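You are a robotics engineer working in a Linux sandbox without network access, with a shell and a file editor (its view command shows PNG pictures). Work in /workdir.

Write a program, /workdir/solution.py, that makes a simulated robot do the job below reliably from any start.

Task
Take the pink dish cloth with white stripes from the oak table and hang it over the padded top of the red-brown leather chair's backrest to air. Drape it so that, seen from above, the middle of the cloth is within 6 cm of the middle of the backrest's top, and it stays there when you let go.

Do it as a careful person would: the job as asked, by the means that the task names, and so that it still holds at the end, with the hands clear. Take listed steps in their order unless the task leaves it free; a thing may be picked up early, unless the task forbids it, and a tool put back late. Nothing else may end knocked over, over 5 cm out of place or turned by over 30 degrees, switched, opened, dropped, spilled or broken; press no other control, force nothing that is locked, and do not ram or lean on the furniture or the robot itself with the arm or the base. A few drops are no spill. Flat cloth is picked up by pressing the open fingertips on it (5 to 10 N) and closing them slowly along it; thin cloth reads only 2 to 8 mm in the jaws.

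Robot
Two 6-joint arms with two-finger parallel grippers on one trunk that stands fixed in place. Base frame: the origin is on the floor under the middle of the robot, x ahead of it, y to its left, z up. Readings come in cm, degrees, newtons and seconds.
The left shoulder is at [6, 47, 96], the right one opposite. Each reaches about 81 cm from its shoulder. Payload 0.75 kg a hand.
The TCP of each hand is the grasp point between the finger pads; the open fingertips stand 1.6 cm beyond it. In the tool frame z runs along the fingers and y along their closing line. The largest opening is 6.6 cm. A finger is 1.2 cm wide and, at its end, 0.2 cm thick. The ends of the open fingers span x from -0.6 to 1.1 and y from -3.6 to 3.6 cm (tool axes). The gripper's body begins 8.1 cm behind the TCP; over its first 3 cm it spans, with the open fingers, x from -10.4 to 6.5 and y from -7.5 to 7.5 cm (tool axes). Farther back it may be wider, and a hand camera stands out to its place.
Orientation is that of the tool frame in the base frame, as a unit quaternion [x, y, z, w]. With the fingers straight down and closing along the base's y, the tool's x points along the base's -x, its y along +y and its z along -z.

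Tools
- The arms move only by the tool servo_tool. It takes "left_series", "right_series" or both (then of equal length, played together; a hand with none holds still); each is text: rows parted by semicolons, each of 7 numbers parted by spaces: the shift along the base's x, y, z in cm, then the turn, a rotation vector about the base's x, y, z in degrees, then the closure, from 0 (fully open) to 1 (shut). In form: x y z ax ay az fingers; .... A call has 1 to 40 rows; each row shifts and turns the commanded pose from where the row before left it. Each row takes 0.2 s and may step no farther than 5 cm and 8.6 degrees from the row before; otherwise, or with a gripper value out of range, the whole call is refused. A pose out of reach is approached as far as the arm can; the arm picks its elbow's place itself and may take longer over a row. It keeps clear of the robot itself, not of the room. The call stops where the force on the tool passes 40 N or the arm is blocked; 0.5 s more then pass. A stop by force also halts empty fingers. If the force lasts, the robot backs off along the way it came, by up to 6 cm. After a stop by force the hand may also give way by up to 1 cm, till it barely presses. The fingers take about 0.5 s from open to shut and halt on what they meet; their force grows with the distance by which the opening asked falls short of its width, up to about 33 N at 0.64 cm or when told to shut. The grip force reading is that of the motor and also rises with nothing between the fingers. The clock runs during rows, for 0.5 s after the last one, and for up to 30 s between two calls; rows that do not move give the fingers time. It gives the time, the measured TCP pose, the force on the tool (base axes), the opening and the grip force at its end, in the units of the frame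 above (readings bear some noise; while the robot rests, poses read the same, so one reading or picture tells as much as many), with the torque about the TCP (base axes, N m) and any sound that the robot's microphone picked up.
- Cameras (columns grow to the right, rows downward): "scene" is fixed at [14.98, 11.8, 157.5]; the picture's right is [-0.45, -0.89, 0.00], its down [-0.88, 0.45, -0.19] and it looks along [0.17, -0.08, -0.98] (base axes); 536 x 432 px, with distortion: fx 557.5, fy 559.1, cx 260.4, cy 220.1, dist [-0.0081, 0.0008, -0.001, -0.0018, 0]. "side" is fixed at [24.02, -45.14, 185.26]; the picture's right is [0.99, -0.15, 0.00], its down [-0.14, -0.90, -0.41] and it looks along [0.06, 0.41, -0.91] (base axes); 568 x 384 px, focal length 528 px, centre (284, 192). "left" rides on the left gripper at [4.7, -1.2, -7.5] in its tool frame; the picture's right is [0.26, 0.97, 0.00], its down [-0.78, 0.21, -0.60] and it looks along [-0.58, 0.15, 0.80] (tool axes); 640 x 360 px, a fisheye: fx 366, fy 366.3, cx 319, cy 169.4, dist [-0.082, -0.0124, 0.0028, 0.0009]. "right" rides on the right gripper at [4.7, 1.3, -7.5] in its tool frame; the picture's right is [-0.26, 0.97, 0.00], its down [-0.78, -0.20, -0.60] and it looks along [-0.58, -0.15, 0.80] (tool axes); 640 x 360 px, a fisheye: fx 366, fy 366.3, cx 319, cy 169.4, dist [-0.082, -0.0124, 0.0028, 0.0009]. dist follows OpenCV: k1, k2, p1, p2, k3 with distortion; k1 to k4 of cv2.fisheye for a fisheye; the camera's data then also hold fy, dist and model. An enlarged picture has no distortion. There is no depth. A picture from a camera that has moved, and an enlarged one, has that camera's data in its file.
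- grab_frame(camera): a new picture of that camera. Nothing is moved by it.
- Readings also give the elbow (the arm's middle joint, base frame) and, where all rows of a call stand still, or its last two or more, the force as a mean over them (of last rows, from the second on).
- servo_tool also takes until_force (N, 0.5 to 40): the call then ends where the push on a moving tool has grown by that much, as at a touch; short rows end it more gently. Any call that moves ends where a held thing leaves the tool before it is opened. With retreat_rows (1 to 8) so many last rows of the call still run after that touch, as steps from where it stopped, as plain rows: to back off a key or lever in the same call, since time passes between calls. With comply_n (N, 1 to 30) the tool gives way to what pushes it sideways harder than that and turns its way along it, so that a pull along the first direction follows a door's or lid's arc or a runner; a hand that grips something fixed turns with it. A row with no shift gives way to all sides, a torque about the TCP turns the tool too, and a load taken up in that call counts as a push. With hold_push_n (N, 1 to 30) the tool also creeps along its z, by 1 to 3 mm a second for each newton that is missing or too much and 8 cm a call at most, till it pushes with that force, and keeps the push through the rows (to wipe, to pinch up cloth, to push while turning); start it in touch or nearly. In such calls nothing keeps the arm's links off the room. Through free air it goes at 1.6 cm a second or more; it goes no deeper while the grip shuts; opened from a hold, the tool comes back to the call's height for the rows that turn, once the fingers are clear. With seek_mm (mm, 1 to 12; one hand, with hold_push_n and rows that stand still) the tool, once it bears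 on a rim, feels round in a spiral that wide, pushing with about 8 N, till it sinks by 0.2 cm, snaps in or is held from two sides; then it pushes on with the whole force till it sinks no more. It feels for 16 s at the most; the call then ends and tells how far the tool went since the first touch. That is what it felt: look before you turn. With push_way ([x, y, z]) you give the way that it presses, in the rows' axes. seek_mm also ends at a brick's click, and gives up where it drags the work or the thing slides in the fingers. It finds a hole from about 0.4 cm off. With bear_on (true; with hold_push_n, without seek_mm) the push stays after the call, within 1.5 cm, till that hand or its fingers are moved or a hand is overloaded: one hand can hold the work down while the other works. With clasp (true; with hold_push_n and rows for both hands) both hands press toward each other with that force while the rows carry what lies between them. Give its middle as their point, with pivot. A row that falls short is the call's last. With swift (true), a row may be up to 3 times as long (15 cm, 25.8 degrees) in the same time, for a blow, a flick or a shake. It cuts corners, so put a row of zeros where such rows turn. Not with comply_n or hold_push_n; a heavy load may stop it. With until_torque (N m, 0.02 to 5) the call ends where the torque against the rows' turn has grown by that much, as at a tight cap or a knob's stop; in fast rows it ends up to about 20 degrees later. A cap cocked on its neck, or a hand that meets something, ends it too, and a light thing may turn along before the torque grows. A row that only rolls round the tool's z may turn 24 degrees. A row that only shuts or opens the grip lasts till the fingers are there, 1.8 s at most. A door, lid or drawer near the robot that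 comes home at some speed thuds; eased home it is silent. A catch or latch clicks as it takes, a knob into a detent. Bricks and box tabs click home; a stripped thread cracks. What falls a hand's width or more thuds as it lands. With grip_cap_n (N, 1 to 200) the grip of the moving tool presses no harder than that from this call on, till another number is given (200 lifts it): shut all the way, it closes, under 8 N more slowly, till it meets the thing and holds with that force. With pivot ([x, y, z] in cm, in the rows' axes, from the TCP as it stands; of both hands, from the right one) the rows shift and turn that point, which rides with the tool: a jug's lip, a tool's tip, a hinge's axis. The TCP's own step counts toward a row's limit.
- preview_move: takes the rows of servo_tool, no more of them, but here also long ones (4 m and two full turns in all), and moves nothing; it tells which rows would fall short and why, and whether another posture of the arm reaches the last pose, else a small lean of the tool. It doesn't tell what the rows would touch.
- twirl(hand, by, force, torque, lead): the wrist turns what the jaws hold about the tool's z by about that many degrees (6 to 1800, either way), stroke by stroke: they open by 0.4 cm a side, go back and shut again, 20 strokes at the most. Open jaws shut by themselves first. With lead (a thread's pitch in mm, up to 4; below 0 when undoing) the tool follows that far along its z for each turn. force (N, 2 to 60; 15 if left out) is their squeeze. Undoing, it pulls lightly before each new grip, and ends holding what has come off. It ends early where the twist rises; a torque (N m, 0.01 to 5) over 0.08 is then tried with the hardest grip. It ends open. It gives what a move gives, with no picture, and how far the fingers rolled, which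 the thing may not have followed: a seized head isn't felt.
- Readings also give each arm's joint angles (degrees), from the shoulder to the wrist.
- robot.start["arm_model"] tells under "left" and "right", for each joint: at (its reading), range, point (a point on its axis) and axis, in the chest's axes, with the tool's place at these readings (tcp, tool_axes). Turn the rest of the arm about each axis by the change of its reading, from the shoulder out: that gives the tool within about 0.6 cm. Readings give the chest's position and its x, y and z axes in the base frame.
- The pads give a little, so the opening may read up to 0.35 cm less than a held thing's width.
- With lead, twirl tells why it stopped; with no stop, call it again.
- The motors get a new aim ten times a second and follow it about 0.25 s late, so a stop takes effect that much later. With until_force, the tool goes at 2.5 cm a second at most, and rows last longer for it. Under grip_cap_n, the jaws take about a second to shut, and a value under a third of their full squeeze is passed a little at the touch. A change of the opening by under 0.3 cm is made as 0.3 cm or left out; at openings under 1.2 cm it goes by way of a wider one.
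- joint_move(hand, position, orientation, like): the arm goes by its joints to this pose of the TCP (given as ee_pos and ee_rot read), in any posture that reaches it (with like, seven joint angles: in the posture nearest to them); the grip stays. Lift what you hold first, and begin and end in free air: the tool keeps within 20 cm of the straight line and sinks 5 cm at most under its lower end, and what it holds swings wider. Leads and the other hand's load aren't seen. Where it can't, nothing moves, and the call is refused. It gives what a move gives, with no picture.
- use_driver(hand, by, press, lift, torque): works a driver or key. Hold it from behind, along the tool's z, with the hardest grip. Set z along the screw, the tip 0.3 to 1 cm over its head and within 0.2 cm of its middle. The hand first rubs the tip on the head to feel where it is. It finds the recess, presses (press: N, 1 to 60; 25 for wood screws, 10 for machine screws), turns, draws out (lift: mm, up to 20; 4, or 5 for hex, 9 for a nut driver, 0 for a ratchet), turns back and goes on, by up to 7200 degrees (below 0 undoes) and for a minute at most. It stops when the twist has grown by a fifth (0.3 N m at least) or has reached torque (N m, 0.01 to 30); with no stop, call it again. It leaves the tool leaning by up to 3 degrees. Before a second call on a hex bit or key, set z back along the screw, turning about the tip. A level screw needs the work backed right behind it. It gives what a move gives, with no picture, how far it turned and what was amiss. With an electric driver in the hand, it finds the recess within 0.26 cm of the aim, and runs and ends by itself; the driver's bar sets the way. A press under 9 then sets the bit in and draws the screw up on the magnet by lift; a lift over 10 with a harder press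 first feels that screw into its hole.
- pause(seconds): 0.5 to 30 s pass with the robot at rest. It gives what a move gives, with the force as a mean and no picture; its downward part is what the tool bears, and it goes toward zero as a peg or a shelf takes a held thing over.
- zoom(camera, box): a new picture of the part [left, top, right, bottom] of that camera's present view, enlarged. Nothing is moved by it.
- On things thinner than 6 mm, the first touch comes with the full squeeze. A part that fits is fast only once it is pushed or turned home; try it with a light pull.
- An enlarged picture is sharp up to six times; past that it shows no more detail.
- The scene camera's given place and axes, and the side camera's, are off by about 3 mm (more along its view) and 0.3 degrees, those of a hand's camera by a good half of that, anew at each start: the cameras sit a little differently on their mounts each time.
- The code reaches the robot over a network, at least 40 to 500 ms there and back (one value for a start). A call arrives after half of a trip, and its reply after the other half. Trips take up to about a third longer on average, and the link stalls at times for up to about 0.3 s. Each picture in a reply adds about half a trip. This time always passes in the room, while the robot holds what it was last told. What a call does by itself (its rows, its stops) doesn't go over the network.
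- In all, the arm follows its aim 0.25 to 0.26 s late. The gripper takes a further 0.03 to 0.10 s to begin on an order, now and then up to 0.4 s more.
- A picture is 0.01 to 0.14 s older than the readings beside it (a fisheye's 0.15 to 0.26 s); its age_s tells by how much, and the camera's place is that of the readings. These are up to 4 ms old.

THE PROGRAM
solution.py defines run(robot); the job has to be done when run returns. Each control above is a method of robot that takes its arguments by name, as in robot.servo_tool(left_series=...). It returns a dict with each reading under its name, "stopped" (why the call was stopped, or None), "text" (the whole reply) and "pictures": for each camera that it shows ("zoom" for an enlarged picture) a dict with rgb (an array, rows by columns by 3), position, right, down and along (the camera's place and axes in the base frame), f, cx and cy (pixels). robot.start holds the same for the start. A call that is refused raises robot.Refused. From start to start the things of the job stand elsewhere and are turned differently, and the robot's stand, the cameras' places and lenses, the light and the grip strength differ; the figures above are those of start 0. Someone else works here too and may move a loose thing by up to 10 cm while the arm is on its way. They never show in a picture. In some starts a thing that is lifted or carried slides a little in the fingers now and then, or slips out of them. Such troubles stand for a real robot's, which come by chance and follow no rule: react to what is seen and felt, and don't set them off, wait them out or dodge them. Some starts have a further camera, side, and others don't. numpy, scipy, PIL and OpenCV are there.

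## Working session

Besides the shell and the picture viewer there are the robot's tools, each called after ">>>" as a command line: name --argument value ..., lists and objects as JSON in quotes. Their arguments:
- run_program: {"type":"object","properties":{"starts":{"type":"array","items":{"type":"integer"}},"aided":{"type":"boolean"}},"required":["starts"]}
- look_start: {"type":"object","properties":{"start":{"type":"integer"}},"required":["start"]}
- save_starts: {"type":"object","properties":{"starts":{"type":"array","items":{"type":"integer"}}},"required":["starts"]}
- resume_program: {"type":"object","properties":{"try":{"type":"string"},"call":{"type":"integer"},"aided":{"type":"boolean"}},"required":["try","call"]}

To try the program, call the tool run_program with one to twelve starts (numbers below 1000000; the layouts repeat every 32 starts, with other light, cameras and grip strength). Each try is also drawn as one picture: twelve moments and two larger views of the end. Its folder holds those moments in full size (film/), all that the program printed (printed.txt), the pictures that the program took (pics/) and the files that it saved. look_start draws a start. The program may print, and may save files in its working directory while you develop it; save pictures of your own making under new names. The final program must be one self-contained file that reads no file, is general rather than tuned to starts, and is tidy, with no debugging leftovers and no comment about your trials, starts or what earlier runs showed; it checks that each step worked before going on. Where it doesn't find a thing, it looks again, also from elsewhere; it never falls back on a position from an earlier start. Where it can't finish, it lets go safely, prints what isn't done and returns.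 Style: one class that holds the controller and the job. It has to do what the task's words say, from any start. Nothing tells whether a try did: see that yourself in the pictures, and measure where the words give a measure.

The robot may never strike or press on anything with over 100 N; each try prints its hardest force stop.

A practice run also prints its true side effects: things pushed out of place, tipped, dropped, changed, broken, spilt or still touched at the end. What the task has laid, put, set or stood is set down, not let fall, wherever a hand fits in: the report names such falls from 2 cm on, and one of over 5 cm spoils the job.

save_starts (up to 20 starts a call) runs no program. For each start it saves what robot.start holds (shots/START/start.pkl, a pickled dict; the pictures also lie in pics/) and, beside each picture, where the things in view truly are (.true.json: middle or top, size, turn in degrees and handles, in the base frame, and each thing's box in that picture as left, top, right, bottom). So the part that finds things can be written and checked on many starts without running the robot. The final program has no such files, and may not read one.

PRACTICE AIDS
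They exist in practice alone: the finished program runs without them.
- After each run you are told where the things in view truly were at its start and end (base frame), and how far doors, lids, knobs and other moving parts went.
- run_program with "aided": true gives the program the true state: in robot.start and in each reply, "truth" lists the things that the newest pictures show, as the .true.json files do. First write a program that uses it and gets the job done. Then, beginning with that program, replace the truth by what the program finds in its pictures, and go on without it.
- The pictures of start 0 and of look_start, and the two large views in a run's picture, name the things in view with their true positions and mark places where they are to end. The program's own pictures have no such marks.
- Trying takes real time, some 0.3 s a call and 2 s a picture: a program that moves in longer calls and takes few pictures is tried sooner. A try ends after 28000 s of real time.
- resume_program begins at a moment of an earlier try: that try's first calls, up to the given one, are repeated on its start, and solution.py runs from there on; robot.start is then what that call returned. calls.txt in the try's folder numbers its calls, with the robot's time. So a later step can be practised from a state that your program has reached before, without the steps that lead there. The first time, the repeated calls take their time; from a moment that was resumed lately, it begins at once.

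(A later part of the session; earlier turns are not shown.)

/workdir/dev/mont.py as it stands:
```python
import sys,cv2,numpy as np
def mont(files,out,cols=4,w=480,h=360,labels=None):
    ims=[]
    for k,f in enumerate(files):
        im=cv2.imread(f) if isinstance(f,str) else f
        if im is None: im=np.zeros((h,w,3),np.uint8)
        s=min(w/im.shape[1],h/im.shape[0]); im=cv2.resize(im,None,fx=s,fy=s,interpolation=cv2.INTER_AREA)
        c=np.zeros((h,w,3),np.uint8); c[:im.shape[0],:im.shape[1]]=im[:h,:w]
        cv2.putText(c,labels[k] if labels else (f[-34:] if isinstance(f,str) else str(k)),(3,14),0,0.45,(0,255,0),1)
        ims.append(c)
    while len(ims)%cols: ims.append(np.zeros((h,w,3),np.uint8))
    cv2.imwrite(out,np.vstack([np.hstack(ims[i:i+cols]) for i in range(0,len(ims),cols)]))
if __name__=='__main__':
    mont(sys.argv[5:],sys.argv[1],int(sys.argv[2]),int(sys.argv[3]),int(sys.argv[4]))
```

View /workdir/dev/m_side.png

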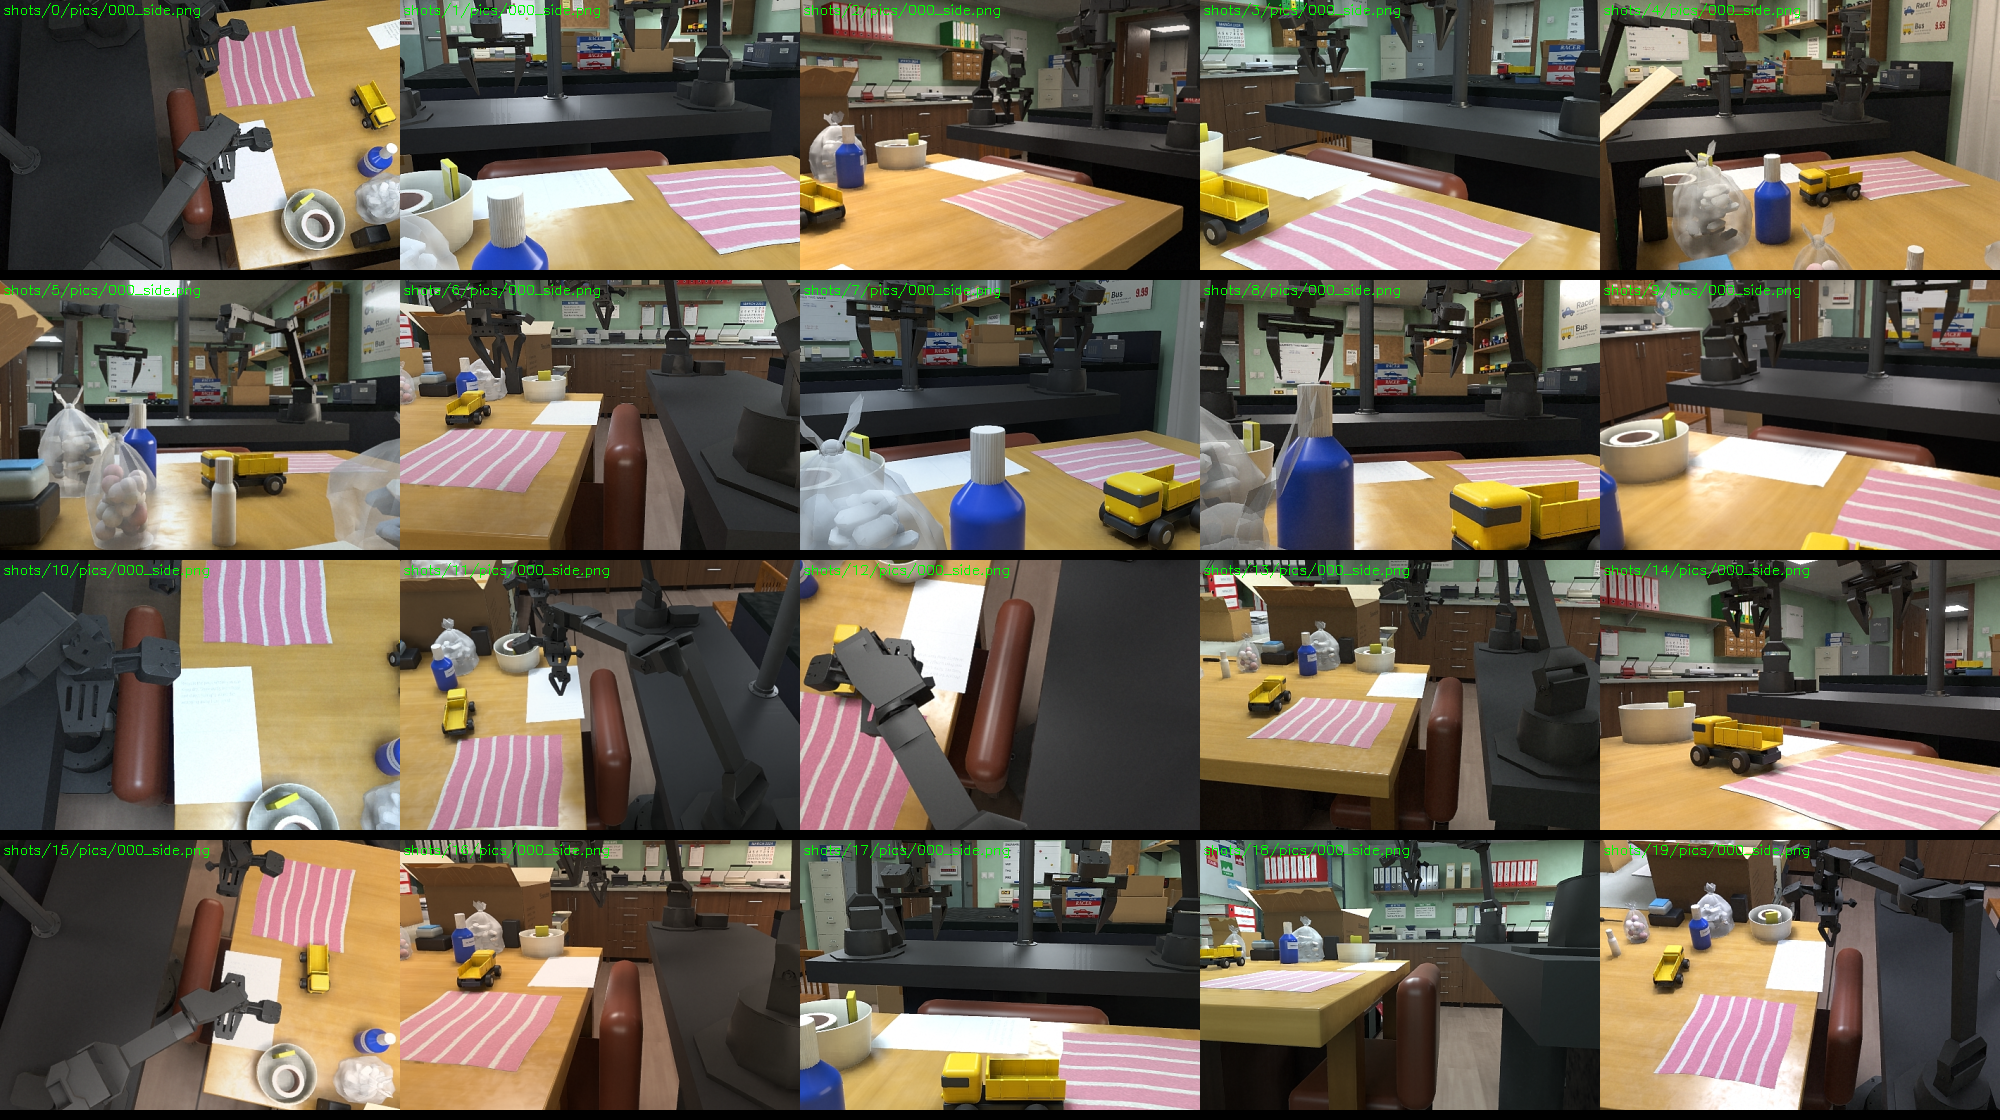

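View /workdir/dev/m_scene.png

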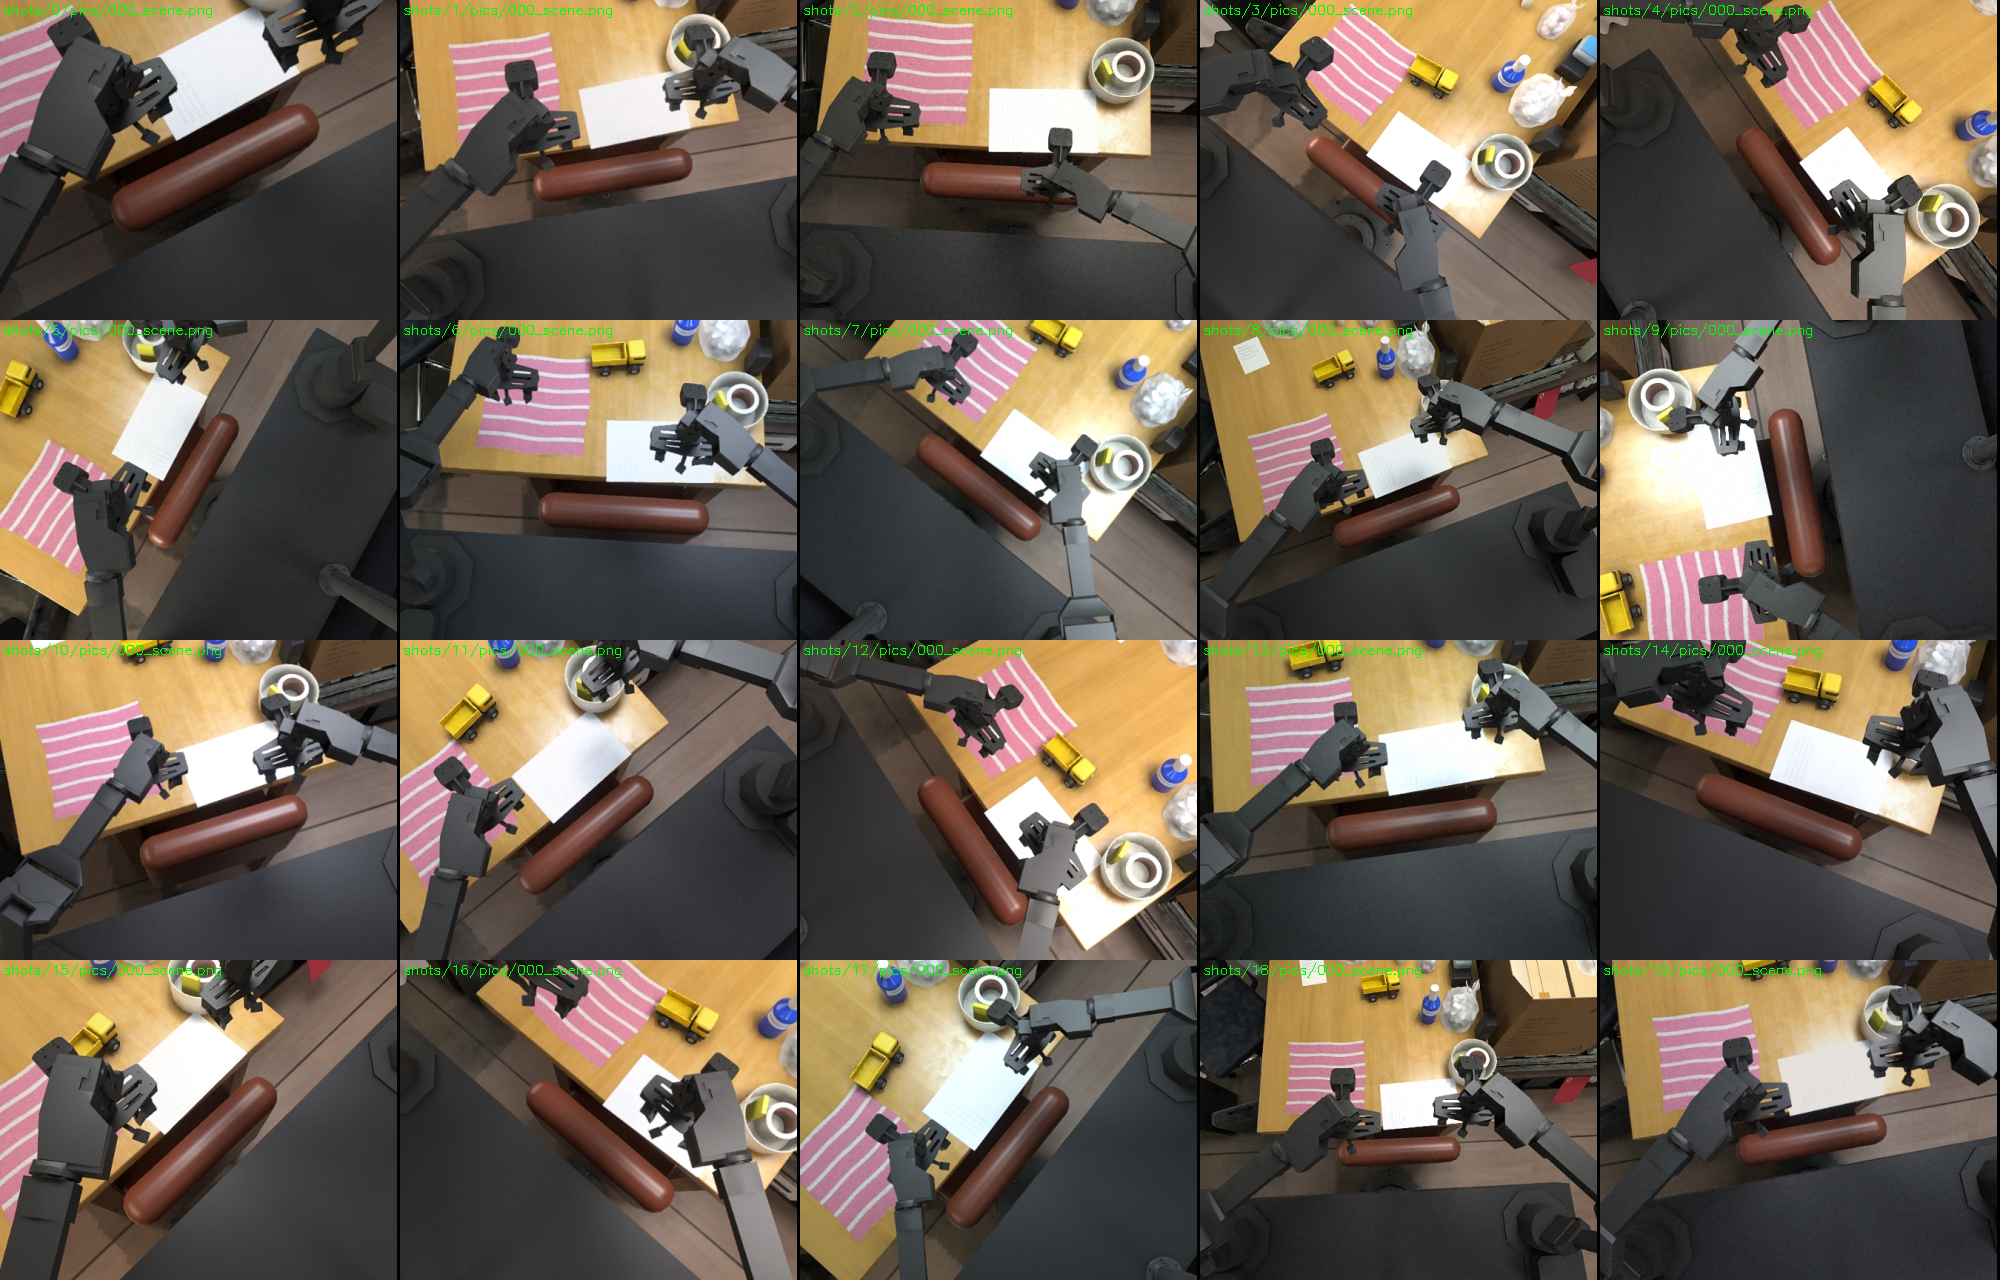

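```bash
cd /workdir; python3 dev/mont.py dev/m.png 2 900 610 shots/{18,6,11,19}/pics/000_side.png;  python3 dev/mont.py dev/m2.png 4 500 282 $(for i in $(seq 0 19); do echo shots/$i/pics/000_left.png; done)
```

```text
(no output)
```

View /workdir/dev/m.png

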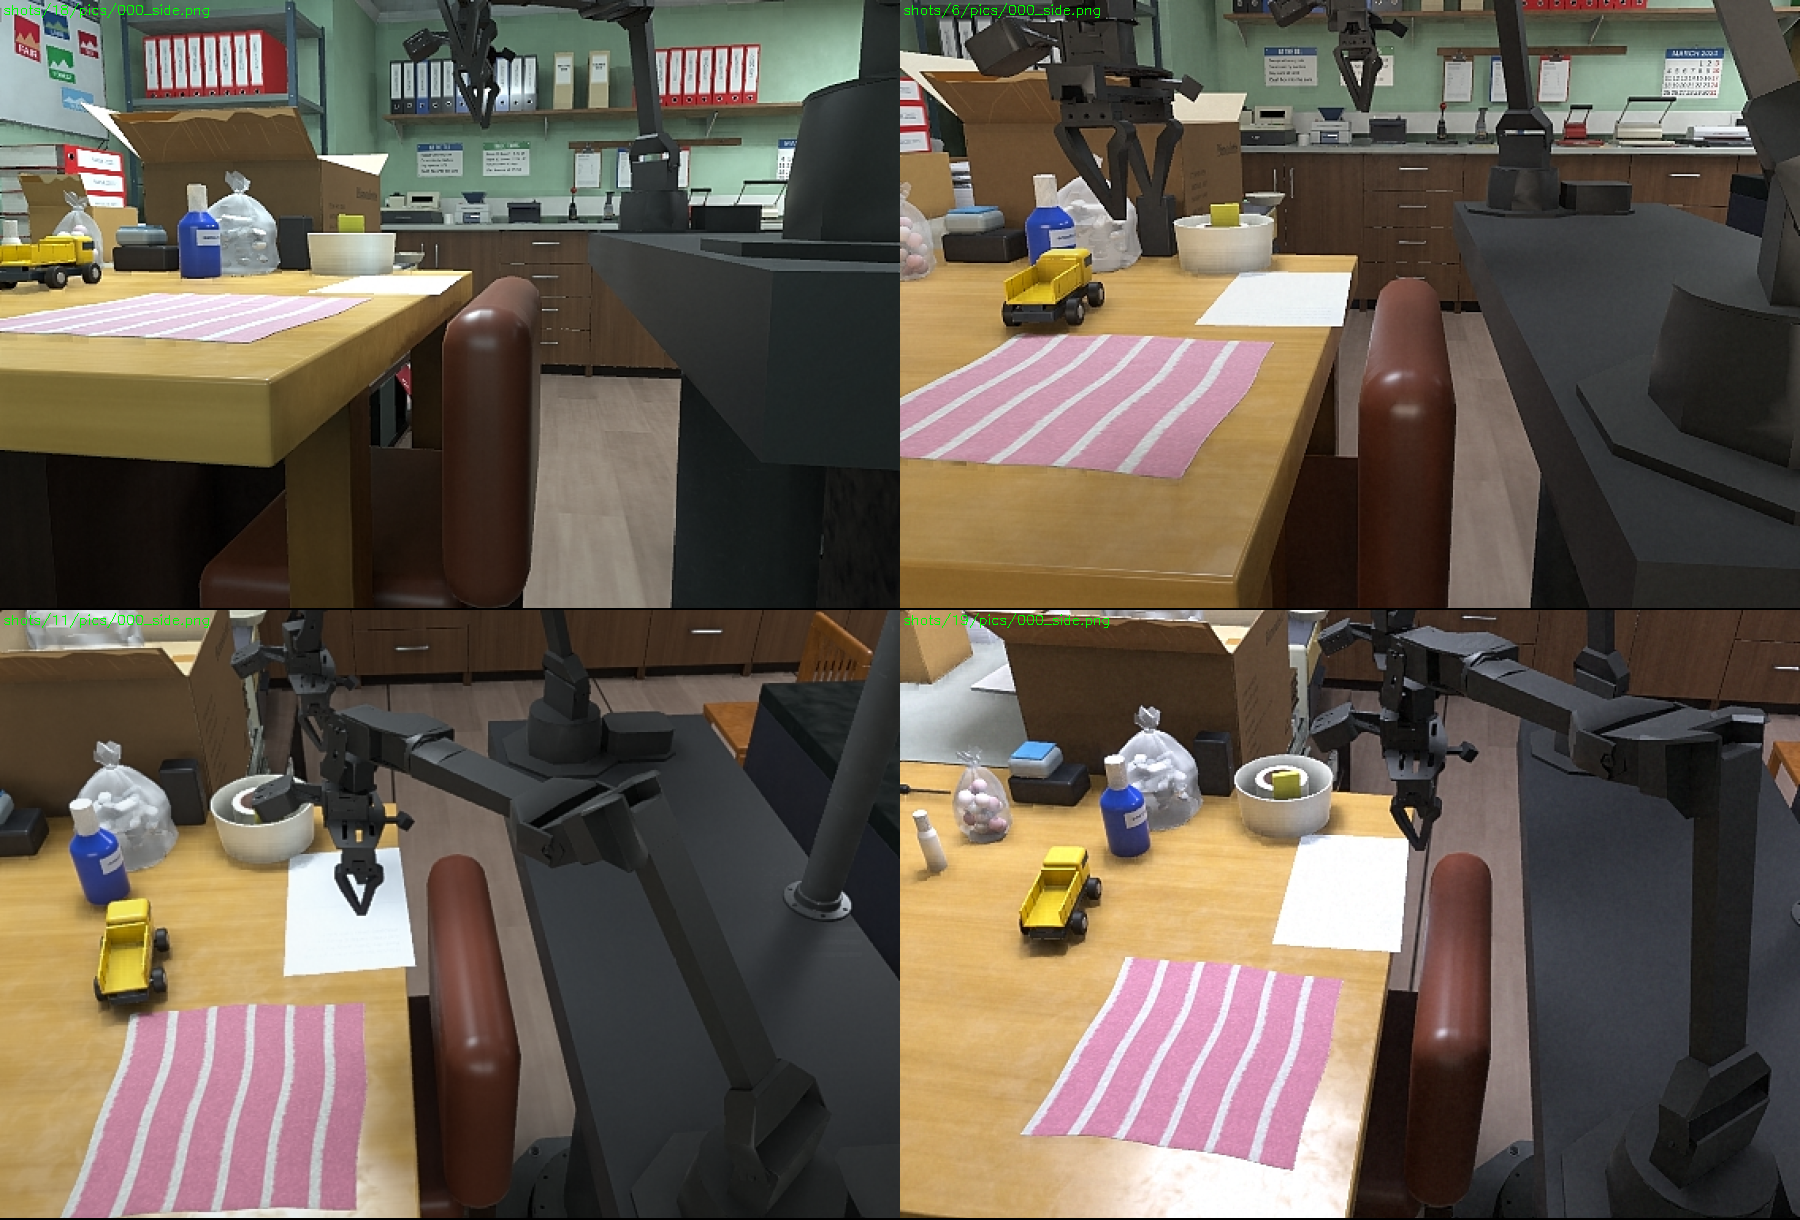

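View /workdir/dev/m2.png

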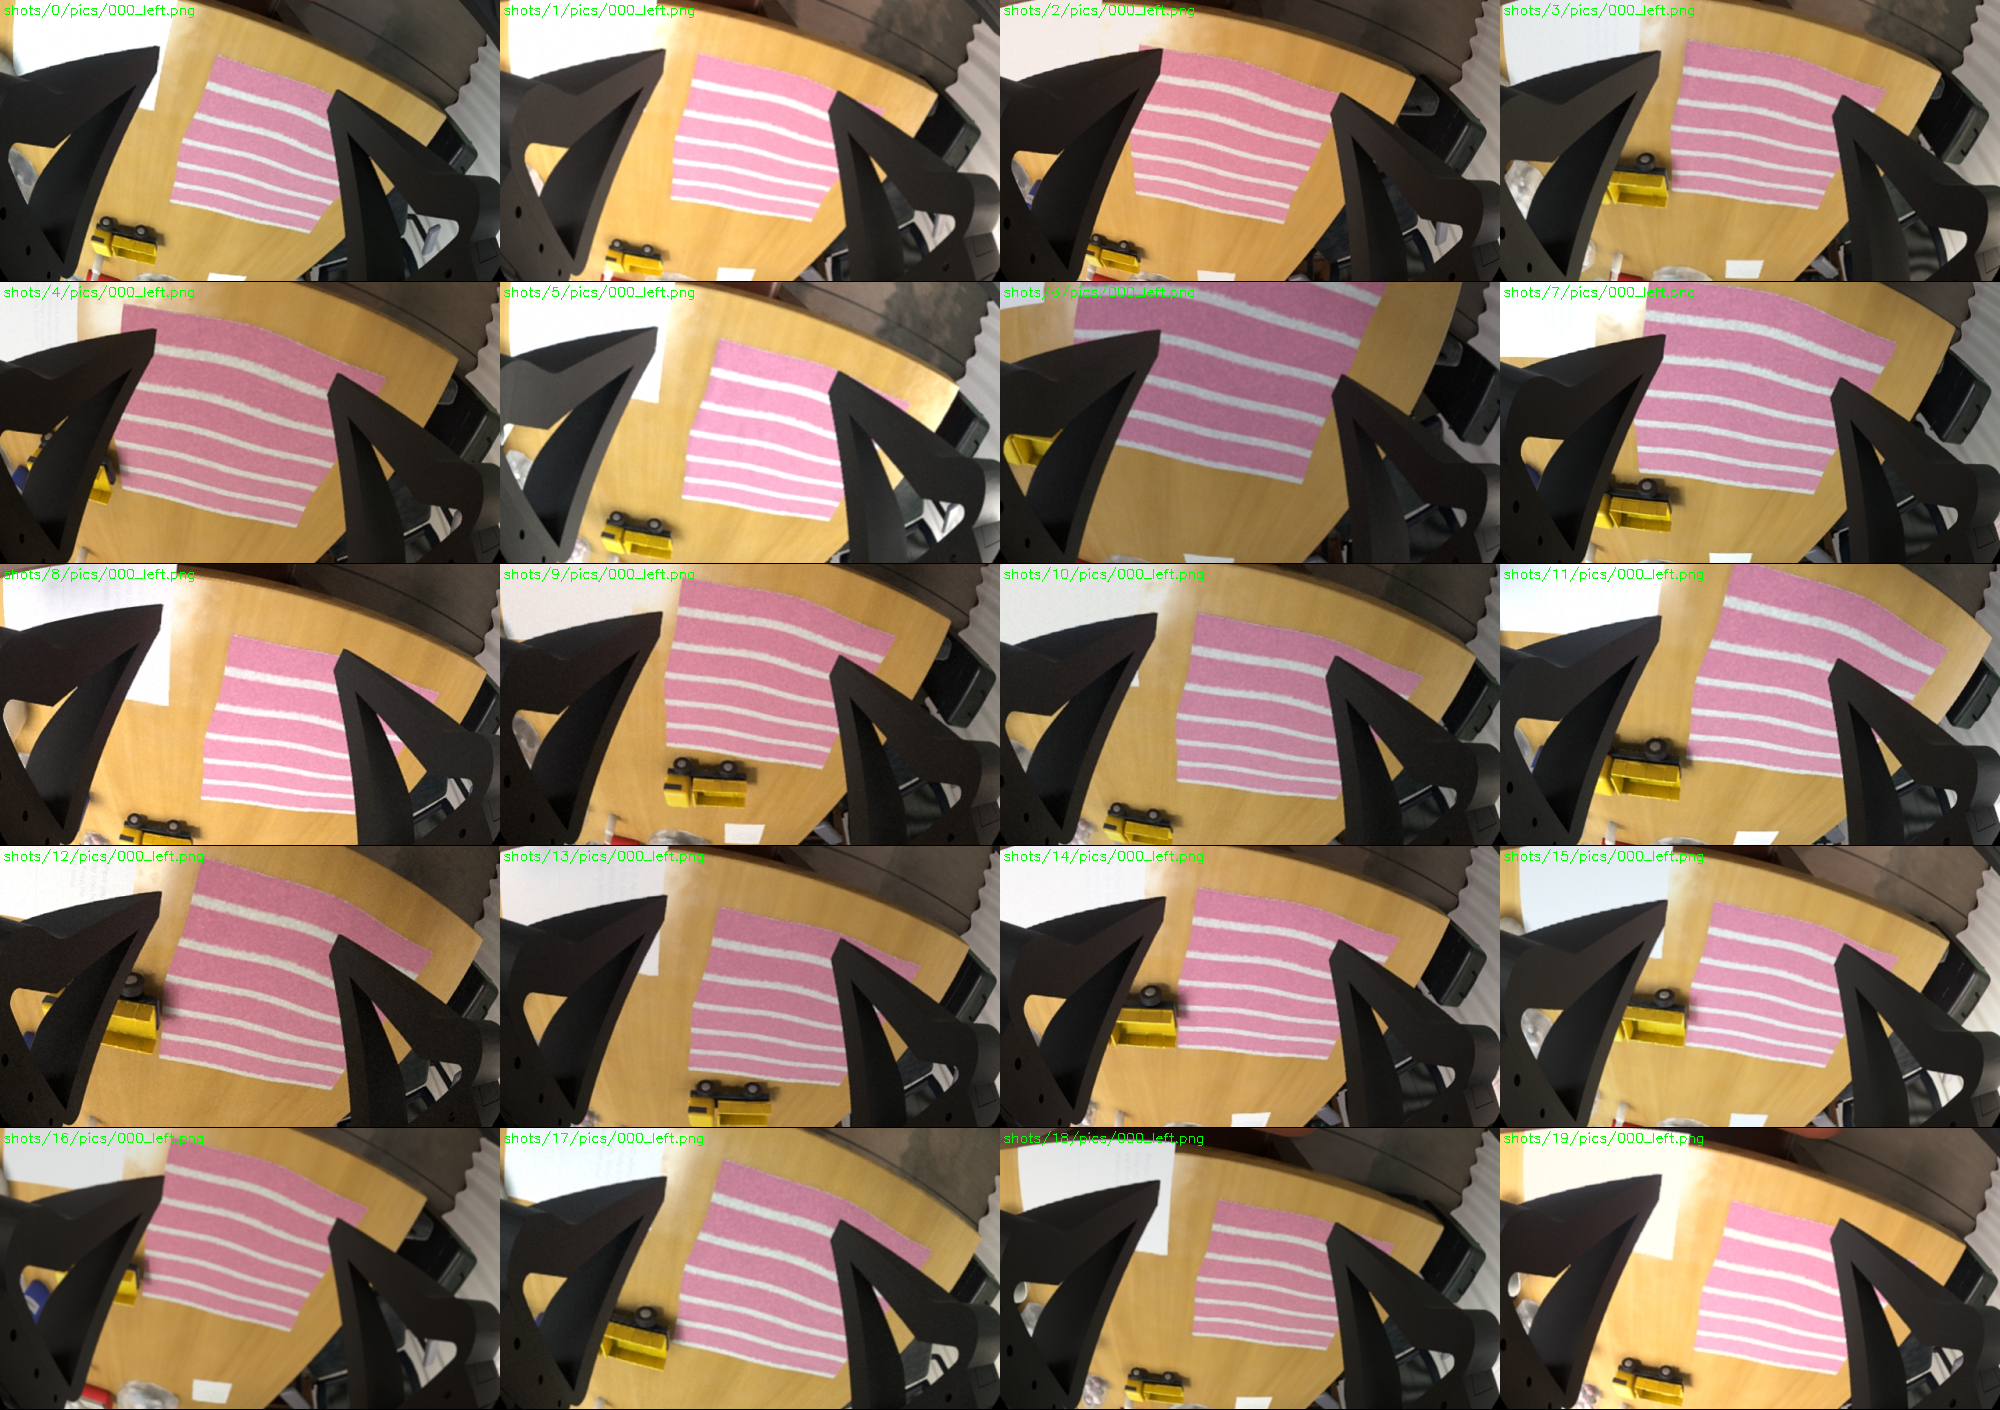

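>>> look_start --start 18

```text
time: 0.0
left_ee_pos: [34.7, 7.31, 103.85]
left_ee_rot: [0.001, 1.0, 0.005, -0.003]
left_ft_force: [0.7, -0.5, 1.2]
left_torque: [0.01, 0.06, -0.02]
left_finger_gap: 6.61
left_grasp_force: 0.1
left_joint angles: [54.2, 28.5, 0.0, 53.3, 0.0, 99.0, 54.1]
left_elbow: [17.49, 31.09, 119.51]
right_ee_pos: [37.14, -19.28, 102.11]
right_ee_rot: [0.0, 1.0, -0.004, -0.004]
right_ft_force: [-0.3, 0.3, 0.1]
right_torque: [0.04, 0.01, 0.0]
right_finger_gap: 6.61
right_grasp_force: 0.1
right_joint angles: [41.7, 11.9, 0.0, 82.0, -0.1, 86.8, 41.6]
right_elbow: [15.0, -39.01, 124.08]
chest position: [-0.02, -0.01, 96.0]
chest axes: [[1.0, -0.0002, 0.0], [0.0002, 1.0, 0.0], [0.0, 0.0, 1.0]]
pictures: runs/002_start18/pics/000_scene.png, runs/002_start18/pics/000_right.png, runs/002_start18/pics/000_left.png, runs/002_start18/pics/000_side.png
```

View /workdir/runs/002_start18/pics/000_scene.png

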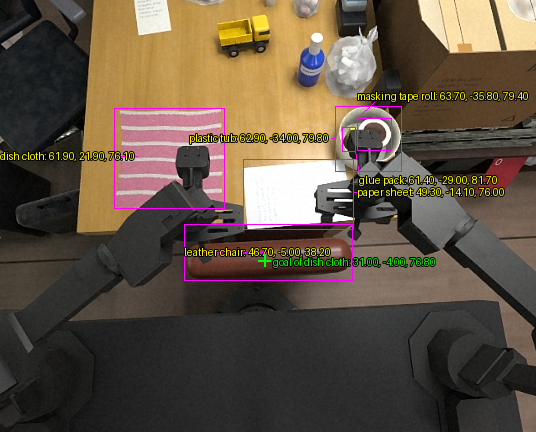

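```bash
cd /workdir; cat > dev/base.py <<'E'
import numpy as np, cv2, time
from scipy.spatial.transform import Rotation as Rot
np.set_printoptions(precision=2,suppress=True,linewidth=200)
DOWN=Rot.from_quat([0,1,0,0])
def ori(yaw=0,tx=0,ty=0):
    return Rot.from_rotvec(np.radians([tx,ty,0]))*Rot.from_euler('z',yaw,degrees=True)*DOWN
class B:
    def __init__(s,robot):
        s.r=robot; s.last=robot.start; s.grip={'left':0.,'right':0.}
        for h in s.grip:
            if s.last[h+'_finger_gap']<1.5: s.grip[h]=1.
        s.truth={}; s.upd(robot.start)
    def upd(s,r):
        t=r.get('truth')
        if t:
            if isinstance(t,dict): t=t.get('things',[])
            for x in t: s.truth[x['name']]=x
    def pos(s,h): return np.array(s.last[h+'_ee_pos'])
    def rot(s,h): return Rot.from_quat(s.last[h+'_ee_rot'])
    def show(s,h,tag=''):
        r=s.last
        print(tag,'t=%.1f'%r['time'],h,s.pos(h),np.degrees((s.rot(h)*DOWN.inv()).as_rotvec()),'F',r[h+'_ft_force'],'gap',r[h+'_finger_gap'],r[h+'_grasp_force'],'stop',r['stopped'],list(r.get('pictures',{})))
    def rows(s,h,rows,tag='',**kw):
        txt=';'.join(' '.join('%.3f'%v for v in r) for r in rows)
        s.last=s.r.servo_tool(**{h+'_series':txt},**kw); s.grip[h]=rows[-1][6]; s.upd(s.last); s.show(h,tag)
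        return s.last
    def path(s,h,pts,step=3.,tag='',**kw):
        p=s.pos(h); R=s.rot(h); rows=[]
        for q,Q in pts:
            q=np.array(q,float); Q=Q or R
            w=np.degrees((Q*R.inv()).as_rotvec())
            n=int(max(1,np.ceil(np.linalg.norm(q-p)/step),np.ceil(np.linalg.norm(w)/7)))
            rows+=[[*((q-p)/n),*(w/n),s.grip[h]]]*n
            p,R=q,Q
        for i in range(0,len(rows),40): s.rows(h,rows[i:i+40],tag+' ->'+str(p),**kw)
    def go(s,h,p,R=None,**kw): s.path(h,[(p,R)],**kw)
    def pic(s,*cams):
        for c in cams:
            r=s.r.grab_frame(camera=c); s.upd(r)
        print('   cloth',s.truth.get('dish cloth'))
        return r['pictures'][c]
E
sed -i 's/Q=Q or R/Q=R if Q is None else Q/' dev/base.py
cat > dev/e1.py <<'E'
def run(robot):
    b=B(robot); h='left'
    print(robot.start.get('truth'))
    c=np.array(b.truth['dish cloth']['centre']); ch=np.array(b.truth['leather chair']['centre'])
    g=np.array([ch[0]-15.7,ch[1]+1,76.5])
    p=c+[-11,0,0]
    b.go(h,[p[0],p[1],84],ori(0))
    print(b.last['text']); print(list(b.last))
    b.rows(h,[[0,0,0,0,0,0,0]]*2,'still')
    b.rows(h,[[0,0,0,0,0,0,0]]*2,'still')
    b.go(h,[p[0],p[1],81],ori(0))
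    b.pic('left','side')
    b.rows(h,[[0,0,-0.4,0,0,0,0]]*15,'touch',until_force=5)
    print(b.last['text'])
    b.pic('left','side')
    b.rows(h,[[0,0,0,0,0,0,0]]*4+[[0,0,0,0,0,0,k/12] for k in range(1,13)]+[[0,0,0,0,0,0,1]]*2,'pinch',hold_push_n=6)
    print(b.last['text'])
    b.pic('left','side')
    b.go(h,b.pos(h)+[2,0,8],step=1.5)
    b.pic('left','side')
    b.go(h,[c[0]-5,c[1],108],step=2)
    b.pic('left','side','scene','right')
    b.go(h,[g[0]+6.3,g[1]+15,108],ori(0,-20),step=2)
    b.pic('left','side','scene')
E
cat dev/base.py dev/e1.py > solution.py
```

```text
(no output)
```

>>> run_program --starts '[16]' --aided true

```text
start 16: the program ran to its end; ended at 35 s after 24 calls; force stops 0; side effects: dish cloth is still touched; picture: runs/003_start16/film.png
truly, at the start (base frame, cm): dish cloth middle [56.9, 26.9, 76.1], its own corners [[72.8, 42.4, 76.1], [42.5, 42.7, 76.1], [41.7, 12.3, 76.1], [71.9, 12.0, 76.1]], 100% lying open; leather chair middle [41.7, 0.0, 38.2], turned 90.0 degrees; paper sheet middle [44.3, -9.1, 76.0], its own corners [[36.0, -24.3, 76.0], [54.0, -23.5, 76.0], [52.7, 6.1, 76.0], [34.7, 5.3, 76.0]], 100% lying open; glue pack middle [56.4, -24.0, 81.7], turned -65.0 degrees; plastic tub middle [57.9, -29.0, 79.8], turned -90.0 degrees; masking tape roll middle [58.7, -30.8, 79.4], turned -90.0 degrees; toy truck middle [66.7, 4.0, 80.4], turned -82.0 degrees; front wheels middle [67.3, -0.5, 77.7], turned to -0.0 degrees (shut 0.0, open 360.0); yellow toy truck tipper bed middle [66.4, 5.9, 80.6], turned to -0.0 degrees (shut 0.0, open 55.0); rear wheels middle [66.1, 7.9, 77.7], turned to -0.0 degrees (shut 0.0, open 360.0)
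truly, at the end (base frame, cm): dish cloth middle [33.7, 15.6, 93.5], its own corners [[33.6, 14.4, 77.0], [28.5, 16.7, 92.4], [25.4, 14.7, 95.4], [37.8, 16.6, 78.9]], 11% lying open; leather chair middle [41.7, 0.0, 38.2], turned 90.0 degrees; paper sheet middle [44.3, -9.1, 76.0], its own corners [[36.0, -24.3, 76.0], [54.0, -23.5, 76.0], [52.7, 6.1, 76.0], [34.7, 5.3, 76.0]], 100% lying open; glue pack middle [56.4, -24.0, 81.7], turned -65.0 degrees; plastic tub middle [57.9, -29.0, 79.8], turned -90.0 degrees; masking tape roll middle [58.7, -30.8, 79.4], turned -90.0 degrees; toy truck middle [66.7, 4.0, 80.4], turned -82.0 degrees; front wheels middle [67.3, -0.5, 77.7], turned to -0.0 degrees (shut 0.0, open 360.0); yellow toy truck tipper bed middle [66.4, 5.9, 80.6], turned to -0.0 degrees (shut 0.0, open 55.0); rear wheels middle [66.1, 7.9, 77.7], turned to -0.0 degrees (shut 0.0, open 360.0)
truly, parts that move: front wheels turns from 0 (shut) to 360 (open) degrees: -0 at the start, -0 to -0 on the way, -0 at the end; yellow toy truck tipper bed turns from 0 (shut) to 55 (open) degrees: -0 at the start, -0 to -0 on the way, -0 at the end; rear wheels turns from 0 (shut) to 360 (open) degrees: -0 at the start, -0 to -0 on the way, -0 at the end
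 12.3, 76.1], [71.9, 12.0, 76.1]], 'lies_open': 1.0}
pinch t=18.9 left [46.52 26.84 77.78] [-1.03 -1.6  -0.23] F [-2.3, 1.2, 12.7] gap 0.2 32.4 stop None []
time: 18.9
left_ee_pos: [46.52, 26.84, 77.78]
left_ee_rot: [0.002, 1.0, -0.009, 0.014]
left_ft_force: [-2.3, 1.2, 12.7]
left_mean force: [-4.35, 2.64, 11.09]
left_torque: [0.18, 0.4, 0.01]
left_finger_gap: 0.2
left_grasp_force: 32.4
left_joint angles: [26.4, 34.5, 0.0, 96.3, 0.3, 47.4, 25.9]
left_elbow: [25.61, 37.3, 117.3]
right_ee_pos: [34.11, -9.38, 96.97]
right_ee_rot: [0.0, 1.0, -0.005, -0.003]
right_ft_force: [1.0, 1.1, 0.8]
right_mean force: [1.14, 1.78, 0.6]
right_torque: [-0.11, -0.01, 0.0]
right_finger_gap: 6.6
right_grasp_force: 0.0
right_joint angles: [53.2, 23.7, 0.0, 74.2, 0.1, 82.8, 53.1]
right_elbow: [16.5, -33.0, 121.09]
left joints allow a turn about the tool's z of: [200.0, -150.0]
chest position: [-0.02, -0.0, 96.0]
chest axes: [[1.0, 0.0, 0.0002], [0.0, 1.0, 0.0001], [-0.0002, -0.0001, 1.0]]
   cloth {'name': 'dish cloth', 'centre': [56.7, 27.0, 76.2], 'corners': [[71.8, 42.5, 76.1], [41.7, 39.3, 76.1], [40.5, 16.0, 76.1], [70.5, 12.1, 76.1]], 'top_z': 79.5, 'own_corners': [[71.8, 42.5, 76.1], [41.7, 39.3, 76.1], [40.5, 16.0, 76.1], [70.5, 12.1, 76.1]], 'lies_open': 0.91}
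 ->[48.52 26.84 85.78] t=22.4 left [47.51 27.23 82.89] [ 0.34  1.26 -0.23] F [-2.6, 1.3, -9.9] gap 0.2 33.0 stop None []
   cloth {'name': 'dish cloth', 'centre': [56.7, 27.2, 77.2], 'corners': [[71.6, 42.4, 76.1], [41.6, 37.8, 76.1], [40.4, 19.1, 76.1], [69.7, 12.1, 76.1]], 'top_z': 84.6, 'own_corners': [[71.6, 42.4, 76.1], [41.6, 37.8, 76.1], [40.4, 19.1, 76.1], [69.7, 12.1, 76.1]], 'lies_open': 0.85}
 ->[ 51.9  26.9 108. ] t=27.1 left [ 52.79  26.53 109.01] [-0.46 -0.69 -0.23] F [-13.9, 4.9, -5.4] gap 0.2 33.4 stop None []
   cloth {'name': 'dish cloth', 'centre': [53.7, 26.2, 95.7], 'corners': [[63.2, 27.7, 86.2], [61.8, 30.8, 85.8], [46.5, 26.6, 96.7], [48.8, 19.3, 91.1]], 'top_z': 110.4, 'own_corners': [[50.8, 29.6, 79.5], [48.7, 27.8, 94.4], [46.5, 26.6, 96.7], [52.7, 21.7, 81.0]], 'lies_open': 0.12}
 ->[ 32.3  16.  108. ] t=33.1 left [ 32.57  15.92 107.25] [-18.75   0.81   0.35] F [15.5, -12.0, 7.4] gap 0.2 33.6 stop None []
   cloth {'name': 'dish cloth', 'centre': [33.7, 15.9, 93.5], 'corners': [[37.8, 21.2, 82.4], [33.3, 23.0, 83.9], [25.3, 14.6, 95.4], [34.7, 8.8, 90.7]], 'top_z': 108.5, 'own_corners': [[32.9, 15.6, 77.0], [28.4, 16.8, 92.5], [25.3, 14.6, 95.4], [37.7, 16.7, 78.9]], 'lies_open': 0.12}
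```

```bash
cd /workdir; R=runs/003_start16; ls $R $R/pics $R/film; cut -c1-260 $R/printed.txt | grep -v '^right\|^chest' | head -48; cat $R/calls.txt | cut -c1-150; python3 dev/mont.py dev/m.png 4 500 340 $R/pics/*.png
```

```text
runs/003_start16:
calls.txt
film
film.png
pics
printed.txt
solution.py

runs/003_start16/film:
00_0s.png
01_6s.png
02_6s.png
03_12s.png
04_19s.png
05_27s.png
06_27s.png
07_29s.png
08_34s.png
09_35s.png
10_35s.png
11_35s.png

runs/003_start16/pics:
000_left.json
000_left.png
000_right.json
000_right.png
000_scene.json
000_scene.png
000_side.json
000_side.png
006_left.json
006_left.png
007_side.json
007_side.png
009_left.json
009_left.png
010_side.json
010_side.png
014_left.json
014_left.png
015_side.json
015_side.png
017_left.json
017_left.png
018_side.json
018_side.png
021_left.json
021_left.png
022_side.json
022_side.png
023_scene.json
023_scene.png
024_right.json
024_right.png
026_left.json
026_left.png
027_side.json
027_side.png
029_scene.json
029_scene.png
[{'name': 'dish cloth', 'centre': [56.9, 26.9, 76.1], 'corners': [[71.9, 12.0, 76.1], [72.8, 42.4, 76.1], [42.5, 42.7, 76.1], [41.7, 12.3, 76.1]], 'top_z': 76.2, 'own_corners': [[72.8, 42.4, 76.1], [42.5, 42.7, 76.1], [41.7, 12.3, 76.1], [71.9, 12.0, 76.1]], '
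 ->[45.9 26.9 84. ] t=2.4 left [45.63 26.69 84.82] [-0.46 -0.46 -0.11] F [2.0, -1.5, 6.1] gap 6.6 0.0 stop None []
time: 2.4
left_ee_pos: [45.63, 26.69, 84.82]
left_ee_rot: [0.001, 1.0, -0.004, 0.004]
left_ft_force: [2.0, -1.5, 6.1]
left_torque: [0.24, 0.29, -0.03]
left_finger_gap: 6.6
left_grasp_force: 0.0
left_joint angles: [27.0, 26.2, 0.0, 94.8, 0.3, 58.3, 26.7]
left_elbow: [22.61, 38.5, 120.3]
left joints allow a turn about the tool's z of: [200.0, -140.0]
['stopped', 'text', 'time', 'left_ee_pos', 'left_ee_rot', 'left_ft_force', 'left_torque', 'left_finger_gap', 'left_grasp_force', 'left_joint angles', 'left_elbow', 'right_ee_pos', 'right_ee_rot', 'right_ft_force', 'right_torque', 'right_finger_gap', 'right_gra
still t=3.7 left [45.64 26.71 84.68] [-0.46 -0.46 -0.11] F [0.1, -0.4, 6.3] gap 6.6 0.2 stop None []
still t=5.0 left [45.62 26.73 84.65] [-0.46 -0.46 -0.11] F [-0.1, -1.2, 5.7] gap 6.6 0.1 stop None []
 ->[45.9 26.9 81. ] t=6.3 left [46.07 26.89 81.17] [-0.34 -0.23  0.  ] F [4.1, -3.1, 5.6] gap 6.6 0.2 stop None []
   cloth {'name': 'dish cloth', 'centre': [56.9, 26.9, 76.1], 'corners': [[71.9, 12.0, 76.1], [72.8, 42.4, 76.1], [42.5, 42.7, 76.1], [41.7, 12.3, 76.1]], 'top_z': 76.2, 'own_corners': [[72.8, 42.4, 76.1], [42.5, 42.7, 76.1], [41.7, 12.3, 76.1], [71.9, 12.0, 7
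touch t=10.7 left [46.13 27.04 77.77] [-0.57 -0.46 -0.23] F [-0.8, -0.2, 0.2] gap 6.6 0.0 stop stopped in row 11 (left hand): the force on the tool changed by as much as was asked; the commanded pose now lies on the row's line, as far along as the tool got []
time: 10.7
left_ee_pos: [46.13, 27.04, 77.77]
left_ee_rot: [0.002, 1.0, -0.005, 0.004]
left_ft_force: [-0.8, -0.2, 0.2]
left_torque: [-0.31, -0.36, -0.04]
left_finger_gap: 6.6
left_grasp_force: 0.0
left_joint angles: [26.3, 34.5, 0.0, 96.4, 0.4, 48.5, 25.8]
left_elbow: [25.58, 37.31, 117.39]
left joints allow a turn about the tool's z of: [200.0, -150.0]
stopped in row 11 (left hand): the force on the tool changed by as much as was asked; the commanded pose now lies on the row's line, as far along as the tool got
   cloth {'name': 'dish cloth', 'centre': [56.9, 26.9, 76.1], 'corners': [[71.9, 12.0, 76.1], [72.8, 42.4, 76.1], [42.5, 42.6, 76.1], [41.7, 12.3, 76.1]], 'top_z': 76.2, 'own_corners': [[72.8, 42.4, 76.1], [42.5, 42.6, 76.1], [41.7, 12.3, 76.1], [71.9, 12.0, 7
pinch t=18.9 left [46.52 26.84 77.78] [-1.03 -1.6  -0.23] F [-2.3, 1.2, 12.7] gap 0.2 32.4 stop None []
time: 18.9
left_ee_pos: [46.52, 26.84, 77.78]
left_ee_rot: [0.002, 1.0, -0.009, 0.014]
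left_ft_force: [-2.3, 1.2, 12.7]
left_mean force: [-4.35, 2.64, 11.09]
left_torque: [0.18, 0.4, 0.01]
left_finger_gap: 0.2
left_grasp_force: 32.4
left_joint angles: [26.4, 34.5, 0.0, 96.3, 0.3, 47.4, 25.9]
left_elbow: [25.61, 37.3, 117.3]
left joints allow a turn about the tool's z of: [200.0, -150.0]
   cloth {'name': 'dish cloth', 'centre': [56.7, 27.0, 76.2], 'corners': [[71.8, 42.5, 76.1], [41.7, 39.3, 76.1], [40.5, 16.0, 76.1], [70.5, 12.1, 76.1]], 'top_z': 79.5, 'own_corners': [[71.8, 42.5, 76.1], [41.7, 39.3, 76.1], [40.5, 16.0, 76.1], [70.5, 12.1, 7
 ->[48.52 26.84 85.78] t=22.4 left [47.51 27.23 82.89] [ 0.34  1.26 -0.23] F [-2.6, 1.3, -9.9] gap 0.2 33.0 stop None []
   cloth {'name': 'dish cloth', 'centre': [56.7, 27.2, 77.2], 'corners': [[71.6, 42.4, 76.1], [41.6, 37.8, 76.1], [40.4, 19.1, 76.1], [69.7, 12.1, 76.1]], 'top_z': 84.6, 'own_corners': [[71.6, 42.4, 76.1], [41.6, 37.8, 76.1], [40.4, 19.1, 76.1], [69.7, 12.1, 7
 ->[ 51.9  26.9 108. ] t=27.1 left [ 52.79  26.53 109.01] [-0.46 -0.69 -0.23] F [-13.9, 4.9, -5.4] gap 0.2 33.4 stop None []
   cloth {'name': 'dish cloth', 'centre': [53.7, 26.2, 95.7], 'corners': [[63.2, 27.7, 86.2], [61.8, 30.8, 85.8], [46.5, 26.6, 96.7], [48.8, 19.3, 91.1]], 'top_z': 110.4, 'own_corners': [[50.8, 29.6, 79.5], [48.7, 27.8, 94.4], [46.5, 26.6, 96.7], [52.7, 21.7, 
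 ->[ 32.3  16.  108. ] t=33.1 left [ 32.57  15.92 107.25] [-18.75   0.81   0.35] F [15.5, -12.0, 7.4] gap 0.2 33.6 stop None []
1 2.4 s servo_tool
2 3.7 s servo_tool
3 5.0 s servo_tool
4 6.3 s servo_tool
5 6.8 s grab_frame
6 7.4 s grab_frame
7 10.7 s servo_tool
8 11.1 s grab_frame
9 11.8 s grab_frame
10 18.9 s servo_tool
11 19.4 s grab_frame
12 20.0 s grab_frame
13 22.4 s servo_tool
14 22.8 s grab_frame
15 23.4 s grab_frame
16 27.1 s servo_tool
17 27.6 s grab_frame
18 28.2 s grab_frame
19 28.9 s grab_frame
20 29.5 s grab_frame
21 33.1 s servo_tool
22 33.5 s grab_frame
23 34.1 s grab_frame
24 34.7 s grab_frame
```

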